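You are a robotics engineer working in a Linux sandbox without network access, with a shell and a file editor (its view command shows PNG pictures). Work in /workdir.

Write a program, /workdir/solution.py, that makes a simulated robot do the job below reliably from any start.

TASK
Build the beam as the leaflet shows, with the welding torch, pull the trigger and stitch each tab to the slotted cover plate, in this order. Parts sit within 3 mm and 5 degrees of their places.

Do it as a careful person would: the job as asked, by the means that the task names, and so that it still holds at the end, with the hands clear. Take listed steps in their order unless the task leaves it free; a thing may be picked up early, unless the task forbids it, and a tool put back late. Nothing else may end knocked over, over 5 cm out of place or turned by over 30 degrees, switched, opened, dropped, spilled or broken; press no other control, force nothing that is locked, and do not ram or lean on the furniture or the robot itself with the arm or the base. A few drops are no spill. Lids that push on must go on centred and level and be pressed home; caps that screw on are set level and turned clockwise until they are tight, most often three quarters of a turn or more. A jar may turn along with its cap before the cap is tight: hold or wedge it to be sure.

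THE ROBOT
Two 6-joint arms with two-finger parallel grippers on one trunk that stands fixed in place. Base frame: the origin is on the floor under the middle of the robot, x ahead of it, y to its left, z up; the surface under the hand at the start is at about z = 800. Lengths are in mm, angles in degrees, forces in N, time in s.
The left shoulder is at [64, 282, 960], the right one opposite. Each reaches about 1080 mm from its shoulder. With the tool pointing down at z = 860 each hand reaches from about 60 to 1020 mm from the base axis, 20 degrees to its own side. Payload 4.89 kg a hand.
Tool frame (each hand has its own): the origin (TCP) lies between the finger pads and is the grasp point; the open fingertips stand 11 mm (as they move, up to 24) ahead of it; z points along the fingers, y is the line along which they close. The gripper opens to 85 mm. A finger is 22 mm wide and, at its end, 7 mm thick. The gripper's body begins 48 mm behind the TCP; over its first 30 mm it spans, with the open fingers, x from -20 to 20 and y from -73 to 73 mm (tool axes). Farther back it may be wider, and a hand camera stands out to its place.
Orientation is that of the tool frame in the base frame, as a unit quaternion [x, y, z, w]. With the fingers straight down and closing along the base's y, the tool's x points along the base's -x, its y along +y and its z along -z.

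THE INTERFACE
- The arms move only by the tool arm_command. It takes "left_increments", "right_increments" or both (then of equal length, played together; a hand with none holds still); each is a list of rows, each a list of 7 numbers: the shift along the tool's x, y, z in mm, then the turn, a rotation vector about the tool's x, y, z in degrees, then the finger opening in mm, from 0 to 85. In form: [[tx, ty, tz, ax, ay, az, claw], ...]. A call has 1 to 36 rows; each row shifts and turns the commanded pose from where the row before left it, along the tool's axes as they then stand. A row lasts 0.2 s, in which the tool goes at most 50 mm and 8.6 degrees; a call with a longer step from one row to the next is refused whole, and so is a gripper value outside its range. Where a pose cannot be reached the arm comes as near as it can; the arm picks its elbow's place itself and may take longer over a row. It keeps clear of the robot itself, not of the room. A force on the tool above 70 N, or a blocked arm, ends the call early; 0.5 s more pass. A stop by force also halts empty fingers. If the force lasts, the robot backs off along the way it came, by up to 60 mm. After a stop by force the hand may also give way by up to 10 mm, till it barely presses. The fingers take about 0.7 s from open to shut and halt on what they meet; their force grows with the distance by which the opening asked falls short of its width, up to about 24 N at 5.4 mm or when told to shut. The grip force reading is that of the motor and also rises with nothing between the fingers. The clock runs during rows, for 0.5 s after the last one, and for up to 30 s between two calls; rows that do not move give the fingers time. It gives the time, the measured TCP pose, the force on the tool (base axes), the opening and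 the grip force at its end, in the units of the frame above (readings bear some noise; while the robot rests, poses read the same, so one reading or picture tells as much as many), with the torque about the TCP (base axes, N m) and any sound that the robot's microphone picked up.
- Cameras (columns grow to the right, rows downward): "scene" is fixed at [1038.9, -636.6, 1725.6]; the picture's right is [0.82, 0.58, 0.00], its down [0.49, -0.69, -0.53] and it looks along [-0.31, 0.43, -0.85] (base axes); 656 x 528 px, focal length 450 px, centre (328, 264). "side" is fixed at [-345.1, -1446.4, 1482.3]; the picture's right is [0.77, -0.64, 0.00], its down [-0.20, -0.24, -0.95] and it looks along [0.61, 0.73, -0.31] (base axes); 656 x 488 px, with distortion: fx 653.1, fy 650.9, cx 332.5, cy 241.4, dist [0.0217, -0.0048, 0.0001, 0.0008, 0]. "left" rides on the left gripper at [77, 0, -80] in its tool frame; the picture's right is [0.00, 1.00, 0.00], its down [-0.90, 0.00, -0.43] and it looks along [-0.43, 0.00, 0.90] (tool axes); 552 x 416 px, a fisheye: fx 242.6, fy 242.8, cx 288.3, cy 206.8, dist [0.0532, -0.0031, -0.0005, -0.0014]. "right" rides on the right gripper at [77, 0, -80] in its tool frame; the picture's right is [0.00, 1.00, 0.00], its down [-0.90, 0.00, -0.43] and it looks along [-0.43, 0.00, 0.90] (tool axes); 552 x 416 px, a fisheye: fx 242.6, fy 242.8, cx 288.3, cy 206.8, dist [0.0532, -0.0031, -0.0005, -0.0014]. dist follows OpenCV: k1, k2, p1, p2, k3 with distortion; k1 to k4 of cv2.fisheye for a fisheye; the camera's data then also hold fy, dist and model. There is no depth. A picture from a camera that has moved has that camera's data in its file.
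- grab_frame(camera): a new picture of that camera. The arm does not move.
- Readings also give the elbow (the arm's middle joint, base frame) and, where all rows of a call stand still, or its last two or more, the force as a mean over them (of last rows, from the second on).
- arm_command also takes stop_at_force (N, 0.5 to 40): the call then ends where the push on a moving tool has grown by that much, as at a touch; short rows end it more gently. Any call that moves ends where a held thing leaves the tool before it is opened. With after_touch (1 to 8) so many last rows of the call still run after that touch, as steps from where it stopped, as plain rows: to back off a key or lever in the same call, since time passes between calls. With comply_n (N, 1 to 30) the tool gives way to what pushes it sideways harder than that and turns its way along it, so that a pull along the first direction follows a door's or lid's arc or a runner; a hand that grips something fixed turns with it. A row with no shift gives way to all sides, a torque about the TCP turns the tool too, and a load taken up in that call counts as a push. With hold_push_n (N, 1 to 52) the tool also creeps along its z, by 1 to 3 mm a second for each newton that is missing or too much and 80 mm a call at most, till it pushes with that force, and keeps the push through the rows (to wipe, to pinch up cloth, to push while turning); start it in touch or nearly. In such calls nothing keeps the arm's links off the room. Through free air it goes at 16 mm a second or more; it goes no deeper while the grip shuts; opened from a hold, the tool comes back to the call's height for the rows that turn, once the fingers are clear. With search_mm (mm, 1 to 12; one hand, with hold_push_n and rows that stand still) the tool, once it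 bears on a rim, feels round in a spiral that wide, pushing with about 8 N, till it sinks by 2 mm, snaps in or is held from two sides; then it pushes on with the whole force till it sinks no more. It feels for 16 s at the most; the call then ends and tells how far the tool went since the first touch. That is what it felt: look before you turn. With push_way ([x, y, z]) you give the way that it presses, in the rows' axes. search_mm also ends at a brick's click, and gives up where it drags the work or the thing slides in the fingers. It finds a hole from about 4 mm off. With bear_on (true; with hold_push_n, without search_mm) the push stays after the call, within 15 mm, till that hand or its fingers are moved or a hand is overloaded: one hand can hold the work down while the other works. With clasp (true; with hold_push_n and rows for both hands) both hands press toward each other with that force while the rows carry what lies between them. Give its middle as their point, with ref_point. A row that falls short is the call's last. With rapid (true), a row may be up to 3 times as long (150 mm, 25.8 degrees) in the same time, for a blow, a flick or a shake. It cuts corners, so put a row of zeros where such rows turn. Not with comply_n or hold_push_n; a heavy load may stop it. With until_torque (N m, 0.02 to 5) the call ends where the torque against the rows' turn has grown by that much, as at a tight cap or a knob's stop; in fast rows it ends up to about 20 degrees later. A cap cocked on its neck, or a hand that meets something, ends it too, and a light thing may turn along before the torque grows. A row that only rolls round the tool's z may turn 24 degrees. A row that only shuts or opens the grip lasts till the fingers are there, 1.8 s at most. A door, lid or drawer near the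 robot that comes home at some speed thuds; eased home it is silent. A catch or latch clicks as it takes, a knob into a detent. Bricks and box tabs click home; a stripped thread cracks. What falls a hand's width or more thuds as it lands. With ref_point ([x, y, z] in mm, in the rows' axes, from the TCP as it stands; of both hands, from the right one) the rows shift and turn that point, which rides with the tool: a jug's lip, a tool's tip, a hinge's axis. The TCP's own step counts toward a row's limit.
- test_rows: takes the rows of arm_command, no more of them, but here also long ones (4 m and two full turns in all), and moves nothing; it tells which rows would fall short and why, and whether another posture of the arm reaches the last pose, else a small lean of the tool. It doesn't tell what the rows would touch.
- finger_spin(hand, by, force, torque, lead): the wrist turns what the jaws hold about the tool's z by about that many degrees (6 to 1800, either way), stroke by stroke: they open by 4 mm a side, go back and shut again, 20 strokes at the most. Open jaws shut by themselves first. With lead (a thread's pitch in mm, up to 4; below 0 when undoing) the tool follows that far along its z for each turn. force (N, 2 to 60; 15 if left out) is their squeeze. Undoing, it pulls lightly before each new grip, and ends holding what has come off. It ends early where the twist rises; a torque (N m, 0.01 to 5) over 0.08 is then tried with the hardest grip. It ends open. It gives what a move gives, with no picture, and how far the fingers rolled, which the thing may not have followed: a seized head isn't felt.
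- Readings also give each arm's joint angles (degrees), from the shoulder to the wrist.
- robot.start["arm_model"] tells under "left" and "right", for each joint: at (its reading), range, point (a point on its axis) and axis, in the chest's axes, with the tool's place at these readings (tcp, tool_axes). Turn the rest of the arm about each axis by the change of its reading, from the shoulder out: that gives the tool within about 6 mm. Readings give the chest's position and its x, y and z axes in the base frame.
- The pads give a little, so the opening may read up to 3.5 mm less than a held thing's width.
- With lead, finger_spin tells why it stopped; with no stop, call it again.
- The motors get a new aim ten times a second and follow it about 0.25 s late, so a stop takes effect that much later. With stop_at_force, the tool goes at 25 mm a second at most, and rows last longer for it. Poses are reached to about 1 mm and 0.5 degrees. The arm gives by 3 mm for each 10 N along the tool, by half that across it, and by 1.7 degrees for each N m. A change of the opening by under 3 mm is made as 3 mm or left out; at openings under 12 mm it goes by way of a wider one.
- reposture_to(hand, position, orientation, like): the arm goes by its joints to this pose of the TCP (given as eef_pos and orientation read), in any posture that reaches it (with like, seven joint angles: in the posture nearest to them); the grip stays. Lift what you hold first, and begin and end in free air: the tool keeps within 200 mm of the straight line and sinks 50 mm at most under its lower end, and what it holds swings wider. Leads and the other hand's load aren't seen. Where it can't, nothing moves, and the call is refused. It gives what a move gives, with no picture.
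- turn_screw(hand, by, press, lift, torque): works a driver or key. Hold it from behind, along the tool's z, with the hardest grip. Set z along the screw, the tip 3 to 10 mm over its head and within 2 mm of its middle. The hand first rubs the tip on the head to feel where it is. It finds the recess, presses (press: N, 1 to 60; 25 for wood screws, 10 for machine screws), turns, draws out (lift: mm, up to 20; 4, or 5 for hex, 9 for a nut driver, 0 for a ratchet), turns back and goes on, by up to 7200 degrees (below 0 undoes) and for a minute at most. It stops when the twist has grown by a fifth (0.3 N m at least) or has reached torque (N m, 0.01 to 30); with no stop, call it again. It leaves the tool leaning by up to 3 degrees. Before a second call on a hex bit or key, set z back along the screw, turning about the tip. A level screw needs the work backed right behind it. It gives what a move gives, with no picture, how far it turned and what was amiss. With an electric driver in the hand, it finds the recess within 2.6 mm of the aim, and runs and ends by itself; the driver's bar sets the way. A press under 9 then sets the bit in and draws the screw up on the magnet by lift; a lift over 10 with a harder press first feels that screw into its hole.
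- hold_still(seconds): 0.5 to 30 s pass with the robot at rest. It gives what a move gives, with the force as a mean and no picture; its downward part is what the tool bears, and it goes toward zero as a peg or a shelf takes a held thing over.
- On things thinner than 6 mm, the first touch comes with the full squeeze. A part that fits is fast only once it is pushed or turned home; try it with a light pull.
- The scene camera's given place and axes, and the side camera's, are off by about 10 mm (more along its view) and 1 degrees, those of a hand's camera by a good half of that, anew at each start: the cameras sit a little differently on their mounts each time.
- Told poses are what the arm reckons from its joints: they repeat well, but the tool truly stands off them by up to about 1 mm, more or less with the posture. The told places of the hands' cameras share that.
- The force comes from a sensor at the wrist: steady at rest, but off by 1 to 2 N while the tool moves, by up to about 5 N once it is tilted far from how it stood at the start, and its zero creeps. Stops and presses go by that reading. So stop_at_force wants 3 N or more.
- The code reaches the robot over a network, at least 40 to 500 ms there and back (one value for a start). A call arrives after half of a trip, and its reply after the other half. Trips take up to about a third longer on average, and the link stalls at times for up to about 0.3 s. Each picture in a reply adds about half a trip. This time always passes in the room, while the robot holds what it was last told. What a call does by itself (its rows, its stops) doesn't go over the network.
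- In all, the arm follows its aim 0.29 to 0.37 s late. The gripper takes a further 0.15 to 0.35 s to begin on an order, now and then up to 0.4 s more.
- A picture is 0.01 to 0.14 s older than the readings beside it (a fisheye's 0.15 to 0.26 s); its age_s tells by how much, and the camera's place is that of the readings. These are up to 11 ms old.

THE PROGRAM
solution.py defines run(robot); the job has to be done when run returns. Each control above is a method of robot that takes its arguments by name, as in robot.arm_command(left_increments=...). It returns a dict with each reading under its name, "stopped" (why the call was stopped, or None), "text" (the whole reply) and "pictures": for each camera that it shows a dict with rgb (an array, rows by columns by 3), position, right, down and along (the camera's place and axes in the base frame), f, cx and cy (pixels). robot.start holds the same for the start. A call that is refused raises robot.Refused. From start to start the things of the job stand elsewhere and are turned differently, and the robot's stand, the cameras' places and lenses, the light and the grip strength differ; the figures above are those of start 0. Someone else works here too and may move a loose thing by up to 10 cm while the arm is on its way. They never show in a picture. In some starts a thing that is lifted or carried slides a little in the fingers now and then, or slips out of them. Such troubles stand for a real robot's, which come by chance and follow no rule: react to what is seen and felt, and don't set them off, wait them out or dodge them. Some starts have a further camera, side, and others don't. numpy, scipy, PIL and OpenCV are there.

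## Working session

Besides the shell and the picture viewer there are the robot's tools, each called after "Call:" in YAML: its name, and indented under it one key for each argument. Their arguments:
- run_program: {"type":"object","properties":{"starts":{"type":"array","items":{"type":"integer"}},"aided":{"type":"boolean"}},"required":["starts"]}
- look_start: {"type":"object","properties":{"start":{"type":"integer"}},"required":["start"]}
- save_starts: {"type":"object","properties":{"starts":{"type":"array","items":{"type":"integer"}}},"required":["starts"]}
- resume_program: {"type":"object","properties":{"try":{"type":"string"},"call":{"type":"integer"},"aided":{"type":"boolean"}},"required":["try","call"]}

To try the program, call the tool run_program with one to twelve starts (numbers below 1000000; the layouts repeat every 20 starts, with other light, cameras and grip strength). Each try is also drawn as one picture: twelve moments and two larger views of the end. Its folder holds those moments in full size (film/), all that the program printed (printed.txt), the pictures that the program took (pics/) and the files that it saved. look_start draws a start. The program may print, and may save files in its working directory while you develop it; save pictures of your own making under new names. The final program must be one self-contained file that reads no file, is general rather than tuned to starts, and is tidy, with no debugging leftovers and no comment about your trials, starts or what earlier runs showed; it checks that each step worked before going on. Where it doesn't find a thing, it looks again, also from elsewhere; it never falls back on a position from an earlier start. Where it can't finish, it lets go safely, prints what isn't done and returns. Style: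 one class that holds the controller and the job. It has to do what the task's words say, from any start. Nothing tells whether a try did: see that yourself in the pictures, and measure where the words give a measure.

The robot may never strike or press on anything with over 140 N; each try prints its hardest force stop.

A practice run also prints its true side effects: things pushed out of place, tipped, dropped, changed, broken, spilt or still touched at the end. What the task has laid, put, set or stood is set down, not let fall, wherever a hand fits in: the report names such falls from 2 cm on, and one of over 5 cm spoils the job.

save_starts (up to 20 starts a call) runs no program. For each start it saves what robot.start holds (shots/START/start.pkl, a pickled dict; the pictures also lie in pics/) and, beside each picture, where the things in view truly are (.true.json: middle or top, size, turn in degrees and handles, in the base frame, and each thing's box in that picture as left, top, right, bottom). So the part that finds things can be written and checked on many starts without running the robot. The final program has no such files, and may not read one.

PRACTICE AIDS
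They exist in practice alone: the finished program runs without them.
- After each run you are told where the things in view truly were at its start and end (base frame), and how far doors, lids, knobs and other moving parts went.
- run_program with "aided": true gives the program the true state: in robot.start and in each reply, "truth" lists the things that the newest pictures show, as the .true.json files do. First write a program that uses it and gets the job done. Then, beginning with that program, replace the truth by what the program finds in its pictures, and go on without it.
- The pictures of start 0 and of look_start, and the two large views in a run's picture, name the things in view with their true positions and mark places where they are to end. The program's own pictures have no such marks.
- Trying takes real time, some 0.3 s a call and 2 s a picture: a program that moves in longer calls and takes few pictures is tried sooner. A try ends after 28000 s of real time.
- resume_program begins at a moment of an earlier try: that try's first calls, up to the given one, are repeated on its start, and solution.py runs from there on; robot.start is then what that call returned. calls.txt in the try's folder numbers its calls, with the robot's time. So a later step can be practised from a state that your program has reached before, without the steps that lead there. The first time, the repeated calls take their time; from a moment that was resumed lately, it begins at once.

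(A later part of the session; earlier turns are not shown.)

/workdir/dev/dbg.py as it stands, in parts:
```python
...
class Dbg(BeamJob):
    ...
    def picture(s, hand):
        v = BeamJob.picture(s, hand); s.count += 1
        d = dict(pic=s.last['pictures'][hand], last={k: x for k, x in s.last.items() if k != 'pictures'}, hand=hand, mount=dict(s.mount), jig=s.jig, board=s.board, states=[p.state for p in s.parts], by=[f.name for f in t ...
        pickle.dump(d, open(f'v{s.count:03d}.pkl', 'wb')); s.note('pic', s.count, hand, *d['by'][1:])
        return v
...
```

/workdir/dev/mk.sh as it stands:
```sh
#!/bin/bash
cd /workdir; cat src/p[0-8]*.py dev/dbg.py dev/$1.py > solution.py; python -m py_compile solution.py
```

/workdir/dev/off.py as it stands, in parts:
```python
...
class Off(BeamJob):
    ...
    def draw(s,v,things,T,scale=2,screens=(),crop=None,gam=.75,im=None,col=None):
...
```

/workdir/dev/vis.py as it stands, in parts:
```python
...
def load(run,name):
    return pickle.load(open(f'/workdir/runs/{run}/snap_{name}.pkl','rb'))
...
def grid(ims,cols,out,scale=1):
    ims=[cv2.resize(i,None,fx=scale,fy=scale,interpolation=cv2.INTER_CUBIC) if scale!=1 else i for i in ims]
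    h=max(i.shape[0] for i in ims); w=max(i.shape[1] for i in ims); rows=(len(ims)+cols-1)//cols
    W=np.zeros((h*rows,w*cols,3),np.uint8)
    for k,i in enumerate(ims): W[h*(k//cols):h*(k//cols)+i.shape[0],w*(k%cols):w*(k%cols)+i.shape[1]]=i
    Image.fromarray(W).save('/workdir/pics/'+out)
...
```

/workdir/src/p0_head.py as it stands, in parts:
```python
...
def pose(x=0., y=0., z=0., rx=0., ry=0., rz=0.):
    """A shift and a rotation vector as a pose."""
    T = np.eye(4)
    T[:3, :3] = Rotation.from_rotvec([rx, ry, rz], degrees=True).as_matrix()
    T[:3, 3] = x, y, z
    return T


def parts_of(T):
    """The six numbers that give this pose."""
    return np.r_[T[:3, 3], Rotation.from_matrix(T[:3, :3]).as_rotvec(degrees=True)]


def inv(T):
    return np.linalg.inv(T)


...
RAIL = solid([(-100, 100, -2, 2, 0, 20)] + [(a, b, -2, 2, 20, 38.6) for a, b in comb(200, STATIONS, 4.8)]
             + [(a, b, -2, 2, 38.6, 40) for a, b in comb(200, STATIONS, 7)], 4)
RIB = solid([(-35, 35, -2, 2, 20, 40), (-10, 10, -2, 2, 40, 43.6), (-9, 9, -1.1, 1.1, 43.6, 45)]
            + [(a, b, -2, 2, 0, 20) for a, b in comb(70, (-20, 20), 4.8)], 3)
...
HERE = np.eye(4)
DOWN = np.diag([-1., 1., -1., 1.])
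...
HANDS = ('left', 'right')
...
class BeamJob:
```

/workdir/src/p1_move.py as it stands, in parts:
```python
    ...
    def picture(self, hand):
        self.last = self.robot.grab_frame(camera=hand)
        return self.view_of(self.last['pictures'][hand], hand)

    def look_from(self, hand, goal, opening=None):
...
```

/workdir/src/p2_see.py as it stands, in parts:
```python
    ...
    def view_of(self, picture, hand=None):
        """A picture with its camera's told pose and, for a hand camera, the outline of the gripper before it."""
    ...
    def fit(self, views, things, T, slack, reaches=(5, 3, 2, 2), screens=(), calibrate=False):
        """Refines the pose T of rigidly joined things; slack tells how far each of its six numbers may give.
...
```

```bash
cd /workdir; python - <<'E'
s=open('src/p1_move.py').read()
s=s.replace("""        self.last = self.robot.grab_frame(camera=hand)
        return self.view_of(self.last['pictures'][hand], hand)
""","""        return self.view_of(self.robot.grab_frame(camera=hand)['pictures'][hand], hand)
""")
open('src/p1_move.py','w').write(s)
s=open('dev/dbg.py').read()
s=s.replace("""        v = BeamJob.picture(s, hand); s.count += 1
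        d = dict(pic=s.last['pictures'][hand],""","""        raw = s.robot.grab_frame(camera=hand)['pictures'][hand]
        v = s.view_of(raw, hand); s.count += 1
        d = dict(pic=raw,""")
open('dev/dbg.py','w').write(s)
E
dev/mk.sh r1; cat dev/vis.py; cat dev/tx.py
```

```text
import numpy as np, cv2, pickle, json
from PIL import Image
def load(run,name):
    return pickle.load(open(f'/workdir/runs/{run}/snap_{name}.pkl','rb'))
def loadpic(path):
    d=json.load(open(path+'.json')); d={k:(np.array(v) if isinstance(v,list) else v) for k,v in d.items()}
    d['rgb']=np.array(Image.open(path+'.png').convert('RGB')); return d
def proj(p,P):
    P=np.asarray(P,float); d=P-np.asarray(p['position'])
    x,y,z=d@np.asarray(p['right']),d@np.asarray(p['down']),d@np.asarray(p['along'])
    fy=p.get('fy',p['f'])
    if p.get('model')=='fisheye':
        r=np.hypot(x,y); th=np.arctan2(r,z); k=p['dist']; t2=th*th
        td=th*(1+t2*(k[0]+t2*(k[1]+t2*(k[2]+t2*k[3])))); s=td/np.maximum(r,1e-9)
        return np.stack([p['cx']+p['f']*x*s,p['cy']+fy*y*s],-1)
    x,y=x/z,y/z
    if 'dist' in p:
        k=p['dist']; r2=x*x+y*y; s=1+r2*(k[0]+r2*(k[1]+r2*k[4]))
        x,y=x*s+2*k[2]*x*y+k[3]*(r2+2*x*x),y*s+k[2]*(r2+2*y*y)+2*k[3]*x*y
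    return np.stack([p['cx']+p['f']*x,p['cy']+fy*y],-1)
def ortho(p,o,u,v,ur,vr,s=4):
    U,V=np.meshgrid(np.arange(ur[0],ur[1],1/s),np.arange(vr[0],vr[1],1/s))
    P=np.asarray(o,float)+U[...,None]*np.asarray(u,float)+V[...,None]*np.asarray(v,float)
    q=proj(p,P).astype(np.float32)
    return cv2.remap(p['rgb'],q[...,0],q[...,1],cv2.INTER_CUBIC)
def grid(ims,cols,out,scale=1):
    ims=[cv2.resize(i,None,fx=scale,fy=scale,interpolation=cv2.INTER_CUBIC) if scale!=1 else i for i in ims]
    h=max(i.shape[0] for i in ims); w=max(i.shape[1] for i in ims); rows=(len(ims)+cols-1)//cols
    W=np.zeros((h*rows,w*cols,3),np.uint8)
    for k,i in enumerate(ims): W[h*(k//cols):h*(k//cols)+i.shape[0],w*(k%cols):w*(k%cols)+i.shape[1]]=i
    Image.fromarray(W).save('/workdir/pics/'+out)
def ruled(im,ur,vr,s,step=10):
    im=im.copy()
    for u in np.arange(np.ceil(ur[0]/step)*step,ur[1],step):
        x=int(round((u-ur[0])*s)); cv2.line(im,(x,0),(x,8),(255,255,0),1); cv2.putText(im,str(int(u)),(x-10,20),0,0.35,(255,255,0),1)
    for v in np.arange(np.ceil(vr[0]/step)*step,vr[1],step):
        y=int(round((v-vr[0])*s)); cv2.line(im,(0,y),(8,y),(255,255,0),1); cv2.putText(im,str(int(v)),(10,y+4),0,0.35,(255,255,0),1)
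    return im
def ro(p,o,u,v,ur,vr,s=4,step=10,gain=1):
    im=ortho(p,o,u,v,ur,vr,s)
    if gain!=1: im=(255*(im/255.)**(1/gain)).astype(np.uint8)
    return ruled(im,ur,vr,s,step)

def tframe(yaw, pitch, roll):
    Q = Rz(yaw) @ Rx(-pitch) @ Ry(-roll)
    return np.array([Q @ A(0, 1, 0), Q @ A(-1, 0, 0), Q @ A(0, 0, 1)]).T
TP = {'welding torch': A(118.4, 41.8, -1), 'torch trigger': A(43.1, 22.7, 0), 'gas nozzle': A(291.3, 73.7, -2)}
TIP = A(315.3, 92.5, -2.5)
def angles(F):
    a, b, n = F.T
    yaw = np.degrees(np.arctan2(-a[0], a[1])); pitch = -np.degrees(np.arcsin(a[2]))
    roll = np.degrees(np.arctan2(-b[2], n[2]))
    d = F @ A(np.cos(np.radians(38)), np.sin(np.radians(38)), 0)
    return np.round([yaw, pitch, roll, -np.degrees(np.arcsin(d[2]))], 1)
class TX(Base):
    def est(s, cams=('scene',)):
        from scipy.optimize import least_squares
        T = {}
        for c in cams:
            for t in s.r.grab_frame(camera=c)['truth']: T[t['name']] = t
        s.T = T
        def res(x):
            F = s.F @ Rot.from_rotvec(x[3:]).as_matrix(); o = s.O + x[:3]; r = [x[3:] * .5]
            for n, p in TP.items():
                if n in T:
                    if n == 'torch trigger': p = p - A(0, T[n]['now'], 0)
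                    r.append(o + F @ p - T[n]['centre'])
                    if 'axis' in T[n]: r.append(100 * (F @ A(0, -1, .04) - T[n]['axis']))
                    if 'handles' in T[n]: r.append(o - T[n]['handles'][0])
            if 'welding torch' in T:
                d = F @ A(.788, .616, -.017); r.append([30 * (np.arccos(-d[2] * -1) - np.radians(T['welding torch']['tilt'])) * 0])
            return np.concatenate(r)
        x = least_squares(res, np.zeros(6)).x
        s.O = s.O + x[:3]; s.F = s.F @ Rot.from_rotvec(x[3:]).as_matrix()
        return x
    def rep(s, tag, cams=('scene',)):
        x = s.est(cams); r = s.last
        print(tag, 'ypr,el', angles(s.F), 'tip', (s.O + s.F @ TIP).round(0), 'slip', np.degrees(x[3:]).round(0), 'seen', ''.join(n.split()[1][1] for n in TP if n in s.T), 'w', r['right_grip_width'], r['left_grip_width'], 'F', r['right_force'], r['left_force'], 'Tq', (s.F.T @ np.array(r['right_torque'])).round(2), 'trig', s.T.get('torch trigger', {}).get('now'), extra(r))
    def carry(s, O, F, hands=('right',), step=10, turn=3, n=None, still=0, grips=None, **k):
        rv = Rot.from_matrix(F @ s.F.T).as_rotvec()
        t0, t1 = s.O + s.F @ TIP, O + F @ TIP
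        n = n or int(max(1, np.ceil(max(np.linalg.norm(O - s.O), np.linalg.norm(t1 - t0)) / step), np.ceil(np.degrees(np.linalg.norm(rv)) / turn)))
        rows = {}
        for h in hands:
            p0, R0 = s.aim[h]; p, R = p0, R0; rows[h] = []
            for i in range(1, n + 1):
                Q = Rot.from_rotvec(rv * i / n).as_matrix()
                q = t0 + (t1 - t0) * i / n + Q @ (p0 - t0); S = Q @ R0
                rows[h].append([float(v) for v in [*(R.T @ (q - p)), *Rot.from_matrix(R.T @ S).as_rotvec(degrees=True), s.grip[h]]]); p, R = q, S
            rows[h] += [[0, 0, 0, 0, 0, 0, s.grip[h]]] * still
            s.aim[h] = (p, R)
        for i in range(0, n + still, 36):
            s.last = s.r.arm_command(**{h + '_increments': rows[h][i:i + 36] for h in hands}, **k)
            if s.last['stopped']:
                print('STOP', s.last['stopped'])
                for h in hands: s.aim[h] = s.pose(h)
                break
        for h in hands:
            e = np.linalg.norm(s.pose(h)[0] - s.aim[h][0])
            if e > 4: print('off', h, round(e, 1), extra(s.last))
        s.O, s.F = O, F
    def tip_to(s, tip, F=None, **k):
        F = s.F if F is None else F
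        s.carry(np.array(tip, float) - F @ TIP, F, **k)
    def take(s, at=0, lean=0, cam=-1):
        s.O, s.F = A(832, -461, 815), tframe(-2.3, 0, 0)
        R = hand(*s.F.T, lean, cam); H = s.O + s.F @ A(at, 0, 1)
        s.go('right', H - 90 * R[:, 2], R, g=65)
        s.go('right', H - (7 + .1 * lean) * R[:, 2], R, step=15)
        s.go('right', g=0, still=5)
    def wrench(s, tag=''):
        F = np.zeros(3); M = np.zeros(3)
        for h in ('left', 'right'):
            f = np.array(s.last[h + '_force']); F += f
            M += np.array(s.last[h + '_torque']) + np.cross((s.pose(h)[0] - s.O) / 1000, f)
        print('   wrench', tag, 'F(abn)', (s.F.T @ F).round(1), 'M about H (abn)', (s.F.T @ M).round(2))
    def adopt(s, O, F):
        s.O, s.F = np.array(O, float), F
        s.grip = {'left': 0, 'right': 0}
        s.est(('scene', 'side')); s.est(('scene', 'side'))
    def inspect(s, R):
        s.go('left', g=62, still=4); s.rep('open')
        s.go('left', s.aim['left'][0] - 100 * s.aim['left'][1][:, 2])
        s.go('left', A(560, 0, 1080), g=85)
        s.look('left', (635, -130, 857), 140, Rz(-90) @ Ry(-15) @ DOWN, 'bead')
        s.go('left', A(500, 150, 1080), DOWN)
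        s.look('left', (790, 440, 1080), 330, Rz(40) @ Ry(-50) @ DOWN, 'panel')
    def neck(s, lean, t=112, deep=0, tilt=0):
        d = s.F @ A(.788, .616, 0); n = Rot.from_rotvec(d * np.radians(tilt)).apply(s.F[:, 2])
        R = hand(d, None, n, lean, 1)
        return s.O + s.F @ TIP - t * d - deep * R[:, 2], R
    def both(s, goal, n, still=0, test=False, **k):
        rows = {}
        for h, (p1, R1) in goal.items():
            p0, R0 = s.aim[h]; rv = Rot.from_matrix(R0.T @ R1).as_rotvec(degrees=True); R = R0; rows[h] = []
            for i in range(n):
                rows[h].append([float(v) for v in [*(R.T @ (p1 - p0) / n), *(rv / n), s.grip[h]]]); R = R @ Rot.from_rotvec(rv / n, degrees=True).as_matrix()
            rows[h] += [[0, 0, 0, 0, 0, 0, s.grip[h]]] * still
            s.aim[h] = (p1, R1)
        s.last = s.r.arm_command(**{h + '_increments': rows[h] for h in rows}, **k)
        if s.last['stopped']: print('STOP', s.last['stopped'])
    def path(s, pts, hands, **k):
        # pts: list of (tip, rows); pure shifts
        t = s.O + s.F @ TIP; rows = {h: [] for h in hands}
        for q, n in pts:
            for h in hands: rows[h] += [[*map(float, s.aim[h][1].T @ (np.array(q) - t) / n), 0, 0, 0, s.grip[h]]] * n
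            for h in hands: s.aim[h] = (s.aim[h][0] + q - t, s.aim[h][1])
            s.O = s.O + q - t; t = np.array(q, float)
        for i in range(0, len(rows[hands[0]]), 36):
            s.last = s.r.arm_command(**{h + '_increments': rows[h][i:i + 36] for h in hands}, **k)
            if s.last['stopped'] or extra(s.last): print('PATH', s.last['stopped'], extra(s.last))
    def both_on(s):
        s.take(-25, 20)
        s.tip_to((753, -144, 830), tframe(-2.3, 0, 0))
        s.tip_to((753, -144, 845), tframe(-2.3, 0, 15))
        s.tip_to((730, -130, 868), tframe(0, 0, 20)); s.est()
        s.tip_to((660, -90, 885), tframe(0, 0, 20)); s.est()
        R = hand(*s.F.T, -42, -1); T = s.O + s.F @ A(46, 4.5, 0)
        s.go('left', A(560, 0, 1080), R, g=65)
        s.go('left', T - 100 * R[:, 2], R, g=65)
        s.go('left', T - 5 * R[:, 2], R, step=15, still=2)
        s.go('left', g=0, still=4); s.rep('pressed', ('scene', 'left'))
    def inspect2(s):
        s.go('left', g=62, still=4)
        s.go('left', s.aim['left'][0] - 100 * s.aim['left'][1][:, 2])
        s.go('left', A(520, 100, 1100), g=85)
        s.go('right', s.aim['right'][0] + A(90, -90, 0))
        s.look('left', (635, -135, 857), 130, Rz(-90) @ Ry(15) @ DOWN, 'bead')
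        s.look('left', (635, -235, 857), 130, Rz(-90) @ Ry(5) @ DOWN, 'bead2')
        s.go('left', A(500, 150, 1080), DOWN)
        s.look('left', (790, 440, 1080), 330, Rz(40) @ Ry(-50) @ DOWN, 'panel')
    def pivot(s, h, deg):
        p, R = s.aim[h]
        s.go(h, p, R @ Ry(deg), turn=3, still=1)
    def state(s, tag):
        x = s.est(('scene', 'left')); r = s.last
        f = lambda h, k: (s.F.T @ np.array(r[h + k]))
        print(tag, angles(s.F), 'tip', (s.O + s.F @ TIP).round(0), 'slip', np.degrees(x[3:]).round(1), 'w', r['right_grip_width'], r['left_grip_width'], 'Fr', f('right', '_force').round(0), 'Fl', f('left', '_force').round(0), 'Tr', f('right', '_torque').round(2), 'Tl', f('left', '_torque').round(2),
              'hold r', (s.F.T @ (s.pose('right')[0] - s.O)).round(0), 'l', (s.F.T @ (s.pose('left')[0] - s.O)).round(0), extra(r))
        return r['right_grip_width'] > 30 and not r['stopped'] and not any('reach' in l for l in extra(r))
    def inspect3(s, panel=True):
        B = ('left', 'right')
        s.grip = {h: 0 for h in B}
        s.both({h: (s.aim[h][0] + A(50, 0, 0), s.aim[h][1]) for h in B}, 4)
        s.grip = {h: 75 for h in B}; s.both(dict(s.aim), 1, still=5); s.aim = {h: s.pose(h) for h in B}
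        s.both({h: (s.aim[h][0] + A(-60, 60 if h == 'left' else -60, 60), s.aim[h][1]) for h in B}, 4)
        for h, p, like in (('left', [450, 250, 1100], [-1.8, 12.6, 0, 87, 100, 90, -2]), ('right', [537, -313, 1100], [-3, -1.5, 0, 105, 103, 90, -3])):
            try: s.last = s.r.reposture_to(hand=h, position=p, orientation=[0, 1, 0, 0], like=like)
            except Exception as e: print(h, e)
        s.aim = {h: s.pose(h) for h in B}
        s.look('right', (635, -135, 857), 130, Ry(-10) @ DOWN, 'bead')
        s.look('right', (635, -235, 857), 130, Ry(-10) @ DOWN, 'bead2')
        s.look('left', (790, 440, 1080), 330, Rz(40) @ Ry(-50) @ DOWN, 'panel')
    def stage(s, llean=0, t=112, tilt=0, rlean=30, psi=12, deep=-6, at=44):
        C = ('scene', 'left')
        s.take(-5, 15, 1)
        s.carry(s.O + A(0, 0, 30), tframe(0, -8, 0)); s.est()
        s.carry(A(635 + 135, -185 - 170, 852), tframe(6, -12, 0)); s.est()
        s.carry(A(635 + 135, -185 - 170, 840), tframe(6, -12, 0), step=3, still=2); s.est()
        P, R = s.neck(llean, t, -2, tilt)
        s.go('left', P - 110 * R[:, 2], R, g=55); s.est(C)
        P, R = s.neck(llean, t, -2, tilt)
        s.go('left', P, R, step=15, still=1)
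        s.go('left', g=0, still=5)
        s.go('right', g=62, still=4); s.est(C)
        a, b, n = s.F.T; c, d = np.cos(np.radians(psi)), np.sin(np.radians(psi))
        R = hand(a, None, c * n - d * b, rlean, 1); T = s.O + s.F @ A(at, 2, 0) - deep * R[:, 2]
        s.go('right', T, R, step=10, turn=5, still=1)
        s.go('right', g=0, still=5); s.state('staged')
    def hang(s, z=925, t=104):
        C = ('scene', 'left')
        s.take(-5, 15, 1)
        s.carry(s.O + A(0, 0, 30), tframe(0, -8, 0)); s.est()
        s.carry(A(635 + 125, -185 - 190, 862), tframe(2, -14, 0)); s.est()
        s.carry(A(635 + 125, -185 - 190, 850), tframe(2, -17, 0), step=3, still=2); s.est()
        P, R = s.neck(-10, t, -4, 0)
        s.go('left', P - 110 * R[:, 2], R, g=55); s.est(C)
        P, R = s.neck(-10, t, -4, 0)
        s.go('left', P, R, step=15, still=1)
        s.go('left', g=0, still=5); s.state('neck')
        s.go('right', g=70, still=4); s.state('free')
        s.go('left', s.aim['left'][0] * [1, 1, 0] + A(0, 0, z), step=8, still=2); s.state('hung')
    def deep(s, at, deep, lean=0, psi=0, cam=1, off=2):
        a, b, n = s.F.T; c, d = np.cos(np.radians(psi)), np.sin(np.radians(psi))
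        R = hand(a, None, c * n - d * b, lean, cam); T = s.O + s.F @ A(at, off, 0) + deep * R[:, 2]
        s.go('right', T, R, g=70, step=10, turn=5, still=1); f = s.last['right_force']
        s.go('right', g=0, still=6); s.state(f'deep {at} {deep} f0 {f}')
        print('    trig', s.T.get('torch trigger', {}).get('now'), 'in tool', (s.pose('right')[1].T @ (s.O + s.F @ A(at, 0, 0) - s.pose('right')[0])).round(1), 'ff', s.last['right_finger_force'])
```

Call:
run_program:
  starts: [6]

```text
start 6: the program ran to its end; ended at 1726 s after 991 calls; force stops 0; side effects: none; picture: runs/032_start6/film.png
truly, at the start (base frame, mm): long notched rail middle [615.0, 347.0, 829.0], turned 0.0 degrees; long notched rail middle [615.0, 307.0, 829.0], turned 0.0 degrees; short cross rib middle [534.0, 237.0, 831.0], turned -90.0 degrees; short cross rib middle [588.0, 237.0, 831.0], turned -90.0 degrees; short cross rib middle [642.0, 237.0, 831.0], turned -90.0 degrees; short cross rib middle [696.0, 237.0, 831.0], turned -90.0 degrees; slotted cover plate middle [615.0, 141.0, 827.0], turned 0.0 degrees; welding torch middle [745.0, -191.0, 814.0], turned -144.0 degrees; beam jig middle [585.0, -35.0, 813.0], turned -90.0 degrees; trigger mode dial middle [730.0, 545.0, 1068.0], turned to 0.0 degrees (shut 0.0, open 70.0); steel test coupon middle [550.0, -235.0, 803.0], turned -86.0 degrees; steel test coupon middle [658.0, -241.0, 803.0], turned -109.0 degrees; gas nozzle middle [720.0, -17.0, 813.0], turned -144.0 degrees; gas test button middle [733.0, 612.0, 985.0], slid to -0.0 (shut 0.0, open 4.0); torch trigger middle [761.0, -268.0, 815.0], slid to -0.0 (shut 0.0, open 4.0); welding magnet middle [555.0, 426.0, 808.0], turned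 10.0 degrees
truly, at the end (base frame, mm): long notched rail middle [564.0, -28.0, 832.0], turned -90.0 degrees; long notched rail middle [605.0, -28.0, 832.0], turned -90.0 degrees; short cross rib middle [585.0, -102.0, 834.0], turned 0.0 degrees; short cross rib middle [585.0, -52.0, 834.0], turned 0.0 degrees; short cross rib middle [572.0, -3.0, 853.0], turned 0.0 degrees; short cross rib middle [696.0, 237.0, 831.0], turned -90.0 degrees; slotted cover plate middle [615.0, 141.0, 827.0], turned 0.0 degrees; welding torch middle [745.0, -191.0, 814.0], turned -144.0 degrees; beam jig middle [585.0, -27.0, 813.0], turned -90.0 degrees; gas nozzle middle [720.0, -17.0, 813.0], turned -144.0 degrees; steel test coupon middle [550.0, -235.0, 803.0], turned -86.0 degrees; steel test coupon middle [658.0, -241.0, 803.0], turned -109.0 degrees; wire brush middle [545.0, -500.0, 820.0], turned 93.0 degrees; beam parts board middle [615.0, 235.0, 812.0], turned -90.0 degrees; torch trigger middle [761.0, -268.0, 815.0], slid to -0.0 (shut 0.0, open 4.0); pliers middle [632.0, -462.0, 808.0], turned -82.0 degrees
truly, parts that move: trigger mode dial turns from 0 (shut) to 70 (open) degrees: 0 at the start, 0 to 0 on the way, 0 at the end; gas test button slides from 0 (shut) to 4 (open) mm: -0 at the start, -0 to -0 on the way, -0 at the end; torch trigger slides from 0 (shut) to 4 (open) mm: -0 at the start, -0 to -0 on the way, -0 at the end
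TROUBLE a rib does not go into its place
```

```bash
cd /workdir; head -c 9000 runs/032_start6/log.txt; wc runs/032_start6/log.txt
```

```text
4s pic 1 right calibrate find look_from
12s pic 2 right calibrate find look_from
21s pic 3 right calibrate look_at look_from
26s pic 4 right calibrate look_at look_from
30s pic 5 right calibrate look_at look_from
33s pic 6 right calibrate look_at look_from
36s pic 7 right calibrate look_at look_from
41s pic 8 right calibrate look_at look_from
51s pic 9 left calibrate look_at look_from
56s pic 10 left calibrate look_at look_from
60s pic 11 left calibrate look_at look_from
64s pic 12 left calibrate look_at look_from
67s pic 13 left calibrate look_at look_from
71s pic 14 left calibrate look_at look_from
78s pic 15 left build find look_from
88s pic 16 left locate look_beside look_from
88s locate rail [-0.11  0.12  0.   -0.01 -0.01 -0.1 ] 0.9
110s pic 17 left insert line_up look_from
110s in hand [-0.97 -0.45  0.65  0.01 -0.08  0.04] 0.9 [-2.53 -0.43  1.78  0.01  1.89  0.01] 0.88
114s pic 18 left fit_part insert line_up
114s in hand [-0.12  0.08  0.25 -0.   -0.28 -0.09] 0.88 [ 2.07  0.02 -1.16 -0.   -1.87 -0.05] 0.82
123s insert (0, 0) 0.8 [ 0.32  0.16 -0.81 -0.08 -0.38  0.18] [0.1, -0.7, -1.6]
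130s pic 19 left seated look_beside look_from
130s seated [-0.09 -0.04  0.75  0.03 -0.08 -0.09] 0.75
134s pic 20 left locate look_beside look_from
134s locate rail [-0.32  0.09  0.01 -0.02 -0.01 -0.09] 0.92
156s pic 21 left insert line_up look_from
156s in hand [-0.14 -0.35 -0.41  0.02  0.22  0.18] 0.83 [-3.78 -0.31  2.18  0.01  2.05  0.05] 0.76
160s pic 22 left fit_part insert line_up
160s in hand [ 0.2   0.05 -0.14  0.01  0.15  0.04] 0.79 [ 0.92  0.06 -6.39  0.    2.02  0.  ] 0.69
169s insert (0, 0) 6.1 [-1.05 -0.05 -6.05 -0.04  0.18 -0.27] [0.1, -1.5, -2.8]
179s insert (0, 0.8) 6.4 [-0.55  0.05 -6.36  0.2  -0.22 -0.11] [-0.8, -0.2, -1.6]
189s insert (0, -0.8) 6.4 [ 0.44  0.24 -6.36 -0.12 -0.22  0.05] [1.7, -0.8, -1.3]
199s insert (1, 0) 6.6 [-0.26 -0.36 -6.57 -0.13 -0.06 -0.11] [0.7, -0.7, -1.6]
209s insert (-1, 0) -0.7 [ 0.02 -0.03  0.75 -0.05 -0.79 -0.27] [0.0, 2.0, 3.9]
215s pic 23 left seated look_beside look_from
215s seated [-0.24  0.4   0.54  0.08  0.13  0.03] 0.8
219s pic 24 left locate look_beside look_from
219s locate rib [-0.    0.14  0.01 -0.01  0.   -0.09] 0.83
241s pic 25 left insert line_up look_from
241s in hand [ 0.02  0.03 -0.12  0.   -0.05  0.02] 0.2 [ -4.54  -0.22 -10.34   0.01  -1.98  -0.06] 0.31
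244s pic 26 left fit_part insert line_up
244s in hand [-0.34 -0.25 -0.1   0.01 -0.05 -0.03] 0.44 [-3.67  0.03 -6.86 -0.   -2.    0.03] 0.39
254s insert (0, 0) 10.1 [ -0.75  -0.16 -10.05   0.15  -0.19   0.32] [-0.5, -0.8, 1.4]
264s insert (0, 0.8) 9.9 [-0.64 -0.16 -9.86  0.26  0.04 -0.03] [-0.2, -1.3, 1.2]
274s insert (0, -0.8) 10.1 [ -0.25  -0.26 -10.06   0.26  -0.08   0.32] [-0.5, -0.7, 1.7]
284s insert (1, 0) 10.2 [ -0.15   0.44 -10.2    0.14  -0.08  -0.25] [0.0, -1.3, 1.0]
294s insert (-1, 0) 9.9 [-0.24  0.14 -9.83 -0.09  0.26 -0.25] [-0.4, -0.7, 1.2]
304s insert (1, 1) 9.9 [-0.74 -0.36 -9.89 -0.2   0.27  0.1 ] [-1.0, -3.7, 0.8]
314s insert (-1, -1) 10.1 [ -0.45  -0.16 -10.02   0.03  -0.08   0.21] [0.0, -0.5, 1.3]
324s insert (1, -1) 9.9 [-0.34 -0.36 -9.89  0.03 -0.19 -0.25] [0.1, -0.5, 0.9]
334s insert (-1, 1) 10.0 [-0.14 -0.76 -9.94  0.14  0.04 -0.02] [-0.6, -1.9, 1.7]
344s insert (0, 1.7) 9.9 [-0.34 -0.26 -9.87  0.03 -0.08  0.09] [0.2, -2.2, 1.1]
354s insert (0, -1.7) 9.9 [-0.64  0.84 -9.85 -0.2  -0.19  0.21] [-0.1, 1.2, 0.8]
362s pic 27 left seated look_beside look_from
362s seated [ 2.08  0.53 17.89  0.31 -0.36 -0.21] 0.92
381s pic 28 left insert line_up look_from
381s in hand [-0.46 -0.48  0.15  0.02 -0.09 -0.09] 0.64 [-4.11 -0.2  -6.12  0.01 -1.98 -0.03] 0.38
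384s pic 29 left fit_part insert line_up
384s in hand [ 0.29 -0.26  0.09  0.    0.18 -0.07] 0.87 [-3.39 -0.26  2.14  0.   -1.95 -0.05] 0.75
395s insert (0, 0) -1.3 [-0.29  0.15  1.27 -0.12  0.16 -0.06] [0.1, -0.4, 1.6]
402s pic 30 left seated look_beside look_from
402s seated [ 0.74 -0.26  1.83 -0.06  0.04  0.09] 0.92
406s pic 31 left locate look_beside look_from
406s locate rib [-0.06  0.23 -0.01 -0.01  0.    0.06] 0.82
428s pic 32 left insert line_up look_from
428s in hand [-0.3  -0.09  0.24  0.   -0.03 -0.  ] 0.16 [ -4.61  -0.29 -10.22   0.01  -2.01  -0.07] 0.42
431s pic 33 left fit_part insert line_up
431s in hand [-0.21 -0.18 -0.16  0.    0.04 -0.04] 0.42 [-3.58 -0.06  0.81  0.01 -1.93 -0.  ] 0.44
442s insert (0, 0) 9.7 [-0.8  -0.42 -9.68 -0.07  0.01 -0.1 ] [0.4, -0.6, 1.8]
452s insert (0, 0.8) 9.7 [ 0.31 -0.33 -9.72  0.16  0.13 -0.1 ] [1.2, -5.7, 0.3]
462s insert (0, -0.8) 9.8 [-0.1  -0.13 -9.81  0.16  0.01 -0.1 ] [-0.4, 0.0, 1.9]
472s insert (1, 0) 9.8 [ 0.1   0.27 -9.84 -0.06  0.01  0.24] [0.4, -0.6, 1.2]
482s insert (-1, 0) 10.0 [-0.4  -0.12 -9.96  0.04  0.01 -0.22] [0.3, -0.8, 1.2]
492s insert (1, 1) 9.8 [-0.79 -0.13 -9.81  0.39 -0.1  -0.11] [0.7, -5.1, -0.5]
502s insert (-1, -1) 10.1 [ -0.31  -0.42 -10.07   0.27  -0.1   -0.11] [0.2, -0.1, 0.5]
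512s insert (1, -1) 9.9 [-0.1   0.47 -9.94 -0.29  0.01  0.13] [0.5, -0.4, 1.4]
522s insert (-1, 1) 9.9 [-0.3  -0.32 -9.86  0.39  0.01  0.12] [0.3, -5.0, -0.6]
532s insert (0, 1.7) 10.0 [-0.99 -0.12 -9.97  0.27  0.01 -0.11] [0.2, -2.3, 0.8]
542s insert (0, -1.7) 9.7 [-0.9   0.68 -9.68 -0.3   0.24 -0.1 ] [0.9, 5.8, 0.5]
551s pic 34 left seated look_beside look_from
551s seated [-1.4   0.15 18.21  0.34  0.13 -0.21] 0.64
570s pic 35 left insert line_up look_from
570s in hand [-0.44 -0.23 -0.19  0.01 -0.04 -0.03] 0.28 [-4.05 -0.07 -9.89  0.01 -2.08  0.01] 0.39
573s pic 36 left fit_part insert line_up
573s in hand [-0.02 -0.09  0.06  0.01 -0.06  0.  ] 0.4 [-3.81 -0.07  1.77  0.   -1.95 -0.02] 0.3
584s insert (0, 0) 9.1 [-0.56 -0.43 -9.05  0.13  0.18  0.12] [0.0, -0.3, 0.8]
593s insert (0, 0.8) 9.4 [-0.26 -0.43 -9.35  0.13 -0.05 -0.11] [1.0, -4.8, 0.6]
603s insert (0, -0.8) 9.2 [-0.06  0.27 -9.16 -0.21 -0.16  0.24] [-0.1, -0.1, 1.3]
613s insert (1, 0) 9.3 [ 0.04  0.16 -9.3   0.12 -0.16 -0.22] [0.4, -0.7, 1.0]
623s insert (-1, 0) 9.3 [-0.26 -0.03 -9.22  0.01  0.3  -0.11] [0.0, -0.8, 1.1]
633s insert (1, 1) 9.4 [-0.66 -0.73 -9.37  0.13 -0.28  0.01] [0.5, -7.0, 0.4]
642s insert (-1, -1) 9.3 [ 0.03 -0.63 -9.24 -0.33  0.07  0.01] [-0.2, 0.1, 1.1]
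652s insert (1, -1) 9.1 [-0.46 -0.14 -9.09  0.13  0.18  0.01] [-0.2, 0.1, 1.3]
662s insert (-1, 1) 9.4 [-0.86 -0.32 -9.29  0.13 -0.28 -0.11] [0.2, -4.9, 0.8]
672s insert (0, 1.7) 9.4 [ 0.05  0.27 -9.35  0.01 -0.05  0.01] [0.9, -5.6, 0.5]
682s insert (0, -1.7) 9.6 [-1.07  1.07 -9.53  0.13  0.07 -0.11] [-0.6, 0.9, 1.7]
689s pic 37 left seated look_beside look_from
689s seated [-0.4   0.32 18.73  0.47  0.27 -0.31] 0.62
709s pic 38 left insert line_up look_from
709s in hand [ 0.52 -0.1  -0.2   0.01  0.05 -0.02] 0.63 [-3.87 -0.06  0.94  0.01 -1.97 -0.03] 0.49
712s pic 39 left fit_part insert line_up
712s in hand [ 0.95  0.14 -0.08 -0.01  0.13  0.  ] 0.66 [ 2.63  0.01  2.33  0.   -1.88 -0.01] 0.77
722s insert (0, 0) 21.5 [ -0.18   0.53 -21.47   0.03   0.29   0.09] [0.3, -1.2, 1.8]
732s insert (0, 0.8) 21.7 [ -0.19   0.13 -21.66   0.37  -0.17   0.09] [0.6, -4.6, -0.2]
742s insert (0, -0.8) 21.7 [ -0.78   0.53 -21.67   0.14   0.29   0.09] [-0.5, 0.0, 1.6]
752s insert (1, 0) 21.5 [  0.12   0.33 -21.51  -0.32   0.06   0.21] [-1.1, -1.7, 1.7]
762s insert (-1, 0) 21.6 [ -0.68   0.53 -21.53   0.14   0.29  -0.14] [-0.4, -0.9, 1.9]
772s insert (1, 1) 21.4 [ -0.38   0.03 -21.38   0.37   0.17   0.09] [-0.1, -5.4, 0.0]
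782s insert (-1, -1) 21.7 [  0.42   0.33 -21.68   0.36  -0.05  -0.37] [-0.2, 0.0, 0.8]
791s insert (1, -1) 21.6 [ -1.08   0.03 -21.6   -0.32   0.18  -0.25] [-0.5, -0.7, 2.0]
801s insert (-1, 1) 21.5 [ -0.68  -0.17 -21.43   0.14   0.17  -0.02] [0.1, -4.9, 0.5]
811s insert (0, 1.7) 21.8 [  0.11   0.34 -21.75   0.14  -0.17   0.2 ] [-0.7, -6.9, 1.0]
821s insert (0, -1.7) 21.7 [ -0.48   1.53 -21.68  -0.55   0.17   0.1 ] [0.0, 6.0, 0.9]
828s pic 40 left seated look_beside look_from
828s seated [ 3.34  0.2  19.16  0.15  0.04 -0.09] 0.94
848s pic 41 left insert line_up look_from
848s in hand [-0.06 -0.58 -0.04  0.02  0.02 -0.11] 0.9 [-4.17 -0.16 -9.99  0.   -2.02 -0.02] 0.44
851s pic 42 left fit_part insert line_up
851s in hand [ 0.38 -0.34  0.32  0.01  0.06 -0.06] 0.94 [-3.46 -0.05 -2.71 -0.    0.03 -0.  ] 0.7
862s insert (0, 0) -0.2 [-0.61  0.12  0.15  0.06 -0.    0.39] [-1.3, 0.7, 5.3]
869s pic 43 left seated look_beside look_from
869s seated [ 0.21  0.01  1.91 -0.02 -0.28 -0.03] 0.93
873s pic 44 left locate look_beside look_from
873s locate rib [-0.2   0.09 -0.   -0.01 -0.01  0.08] 0.82
896s pic 45 left insert line_up look_from
896s in hand [-0.08 -0.13 -0.07  0.01 -0.1  -0.01] 0.16 [ -4.48  -0.3  -10.22   0.01  -2.03  -0.04] 0.4
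899s pic 46 left fit_part insert line_up
899s in hand [ 0.23 -0.13 -0.04  0.    0.01  0.01] 0.45 [-3.72 -0.14  0.93  0.01 -1.96  0.  ] 0.49
903s pic 47 left insert line_up look_from
903s in hand [ 0.25 -0.26 -0.09  0.    0.07 -0.06] 0.64 [-1.69 -0.18 -0.15 -0.    2.07 -0.03] 0.6
906s pic 48 left fit_part insert line_up
906s in hand [-0.2  -0.35  0.39  0.   -0.03 -  231  2920 16716 runs/032_start6/log.txt
```

View /workdir/runs/032_start6/film.png

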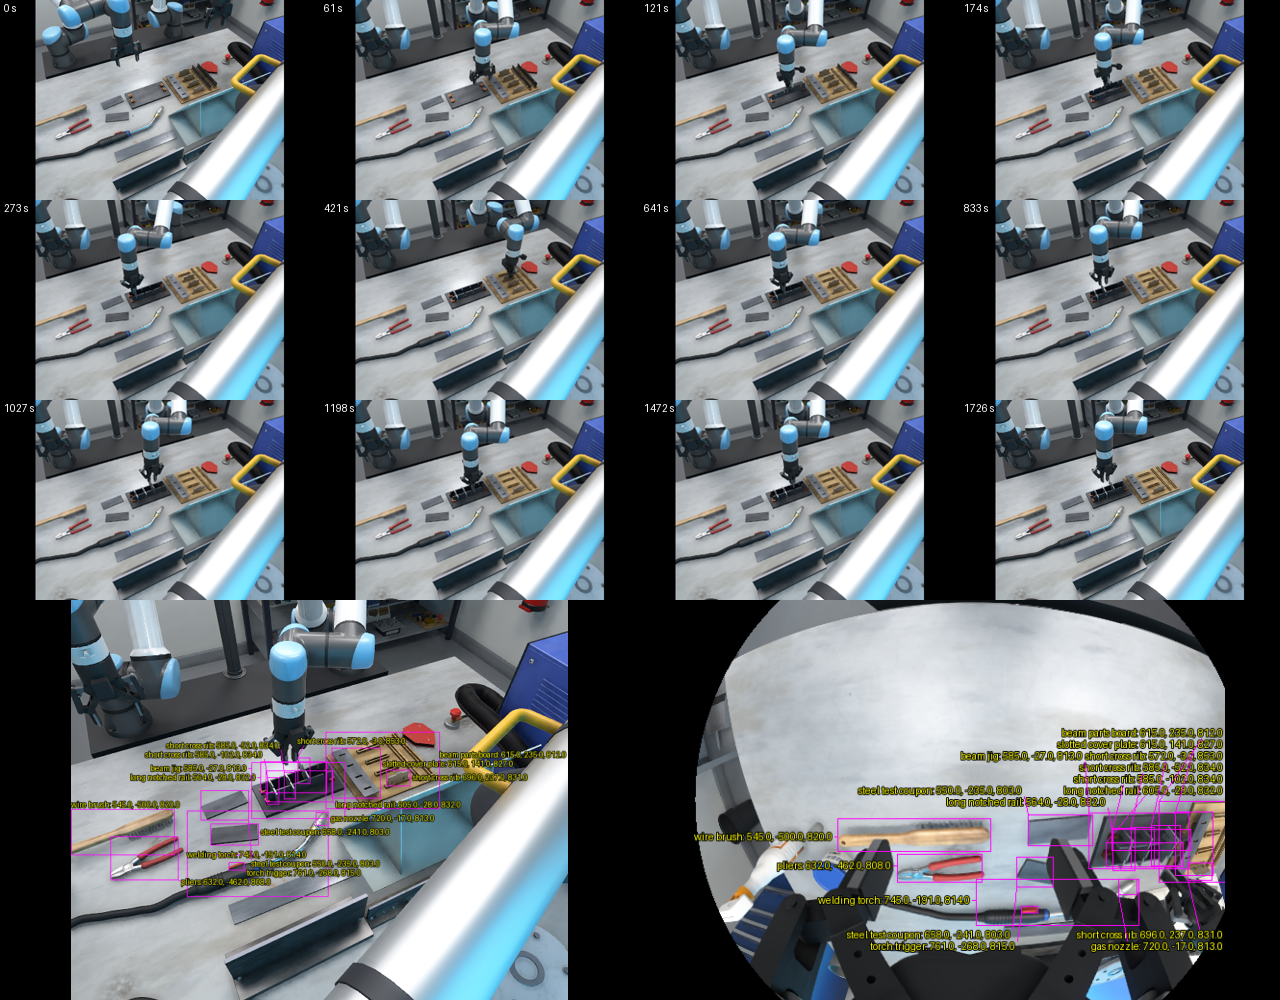

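```bash
cd /workdir; cat >> dev/off.py <<'E'
def V(run,n,j=None):
    d=pickle.load(open(glob.glob(f'/workdir/runs/{run}*')[0]+f'/v{n:03d}.pkl','rb'))
    j=j or Off()
    j.last=d['last']; j.mount=dict(d['mount']); j.jig=d['jig']; j.board=d['board']
    j.parts=parts()
    for p,st in zip(j.parts,d['states']): p.state=st
    for k,x in d.get('more',{}).items(): setattr(j,k,x)
    j.note=lambda *a: print(*a)
    v=j.view_of(d['pic'],d['hand']); v.raw=d['pic']['rgb']; v.by=d['by']
    return j,v
class _R:
    def __init__(s): s.start=pickle.load(open('/workdir/shots/0/start.pkl','rb'))
def parts(): return BeamJob(_R()).parts
E
cat > dev/t5.py <<'E'
from off import *
ims=[]
for n in (17,18,25,26,28,29):
    j,v=V('032',n)
    model=RAIL if n<20 else RIB
    held=pose(0,0,46)@DOWN
    im=j.draw(v,[(model,HERE)],v.tool@held,scale=2,crop=(140,60,440,416))
    raw=cv2.resize(v.raw,None,fx=2,fy=2,interpolation=cv2.INTER_CUBIC)[120:832,280:880]
    ims+=[np.hstack([raw[:,150:450],im[:,150:450]])]
grid(ims,3,'a.png')
E
cd dev; python t5.py
```

```text
(no output)
```

View /workdir/pics/a.png

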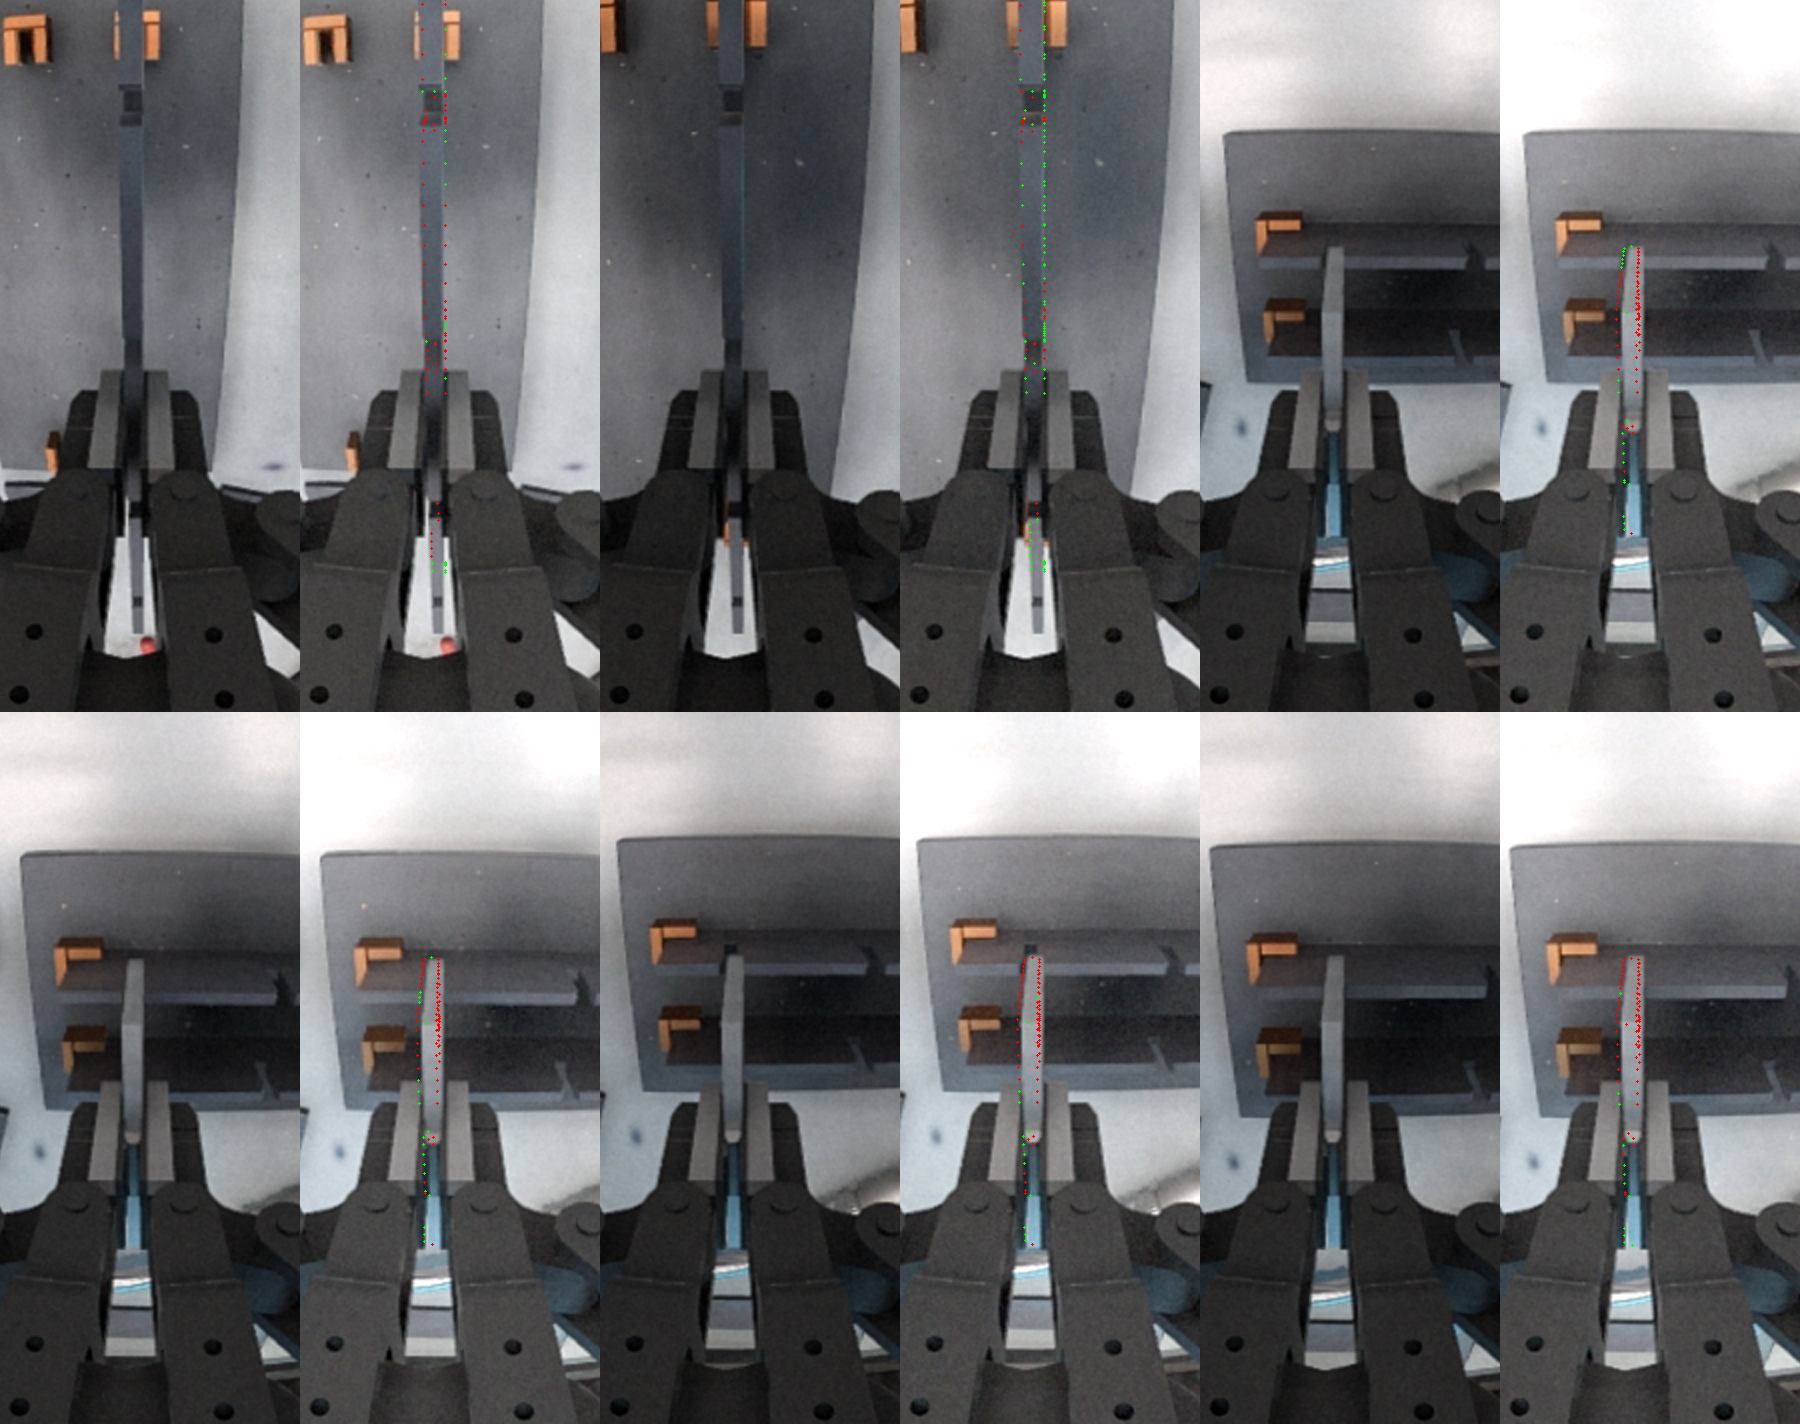

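```bash
cd /workdir; cat > dev/t5.py <<'E'
from off import *
ims=[]
for n in (17,18,21,22):
    j,v=V('032',n)
    model=RAIL
    held=pose(0,0,46)@DOWN
    T,sh=j.fit([v],[(model,HERE)],v.tool@held,(0,1.5,0,0,0,.5),(4,3,2))
    print(n,parts_of(inv(v.tool@held)@T),sh)
    im=j.draw(v,[(model,HERE)],T,scale=3,crop=(240,0,340,416),gam=.6)
    raw=cv2.resize((255*np.clip(v.rgb*.85,0,1)**.6).astype(np.uint8),None,fx=3,fy=3,interpolation=cv2.INTER_CUBIC)[:,780:960]
    ims+=[np.hstack([raw,im[:,60:240]])]
grid(ims,4,'a.png')
for n in (25,26,28,29,32,33):
    j,v=V('032',n)
    model=RIB
    held=pose(0,0,46)@DOWN
    T,sh=j.fit([v],[(model,HERE)],v.tool@held,(0,1.5,0,0,0,.5),(4,3,2))
    print(n,parts_of(inv(v.tool@held)@T),sh)
print({h:parts_of(j.mount[h]) for h in HANDS})
E
cd dev; python t5.py; python - <<'E'
import json,glob
print(open(glob.glob('/workdir/shots/3/pics/*scene*.true.json')[0]).read()[:600])
E
grep -n "jig" /workdir/runs/032_start6/printed.txt | head -3; sed -n 60,80p /workdir/runs/032_start6/calls.txt | cut -c1-220
```

```text
17 [ 0.   -0.59  0.   -0.   -0.    0.07] 0.8560606060606061
18 [-0.   -0.38  0.    0.    0.    0.02] 0.8731343283582089
21 [-0.   -0.51 -0.   -0.    0.    0.16] 0.8
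22 [ 0.   -0.32  0.    0.    0.    0.18] 0.7941176470588235
25 [ 0.    1.22  0.   -0.    0.   -0.12] 0.8958333333333334
26 [ 0.    1.14  0.   -0.    0.   -0.21] 0.8854166666666666
28 [ 0.    0.96  0.   -0.    0.   -0.16] 0.8958333333333334
29 [ 0.    1.09  0.   -0.    0.   -0.18] 0.875
32 [ 0.    1.03  0.   -0.   -0.   -0.18] 0.9166666666666666
33 [ 0.    1.16  0.   -0.   -0.   -0.21] 0.9270833333333334
{'left': array([ 2.45, -1.2 , -2.11,  0.52,  0.21,  0.03]), 'right': array([ 0.66,  2.05, -5.55,  0.01,  0.23,  0.4 ])}
{"time_s": 0.0, "things": [{"name": "long notched rail", "centre": [615.0, 247.0, 829.0], "size": [200.0, 4.0, 40.0], "yaw": 0.0, "tilt": 0, "foot_top_z": [809.0, 849.0], "box": [193, 180, 276, 218]}, {"name": "long notched rail", "centre": [615.0, 207.0, 829.0], "size": [200.0, 4.0, 40.0], "yaw": 0.0, "tilt": 0, "foot_top_z": [809.0, 849.0], "box": [200, 188, 284, 227]}, {"name": "short cross rib", "centre": [534.0, 137.0, 831.0], "size": [70.0, 4.0, 45.0], "yaw": -90.0, "tilt": 0, "foot_top_z": [809.0, 854.0], "box": [214, 219, 231, 249]}, {"name": "short cross rib", "centre": [588.0, 137.0,
60 134.6 s grab_frame
61 136.7 s arm_command
62 138.4 s arm_command
63 140.0 s arm_command
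64 141.7 s arm_command
65 143.4 s arm_command
66 146.0 s arm_command
67 148.9 s arm_command
68 150.6 s arm_command
69 152.6 s arm_command
70 156.5 s arm_command
71 156.9 s grab_frame
72 159.5 s arm_command
73 159.8 s grab_frame
74 161.9 s arm_command
75 163.5 s arm_command
76 165.2 s arm_command
77 166.8 s arm_command
78 169.1 s arm_command
79 170.7 s arm_command
80 172.4 s arm_command
```

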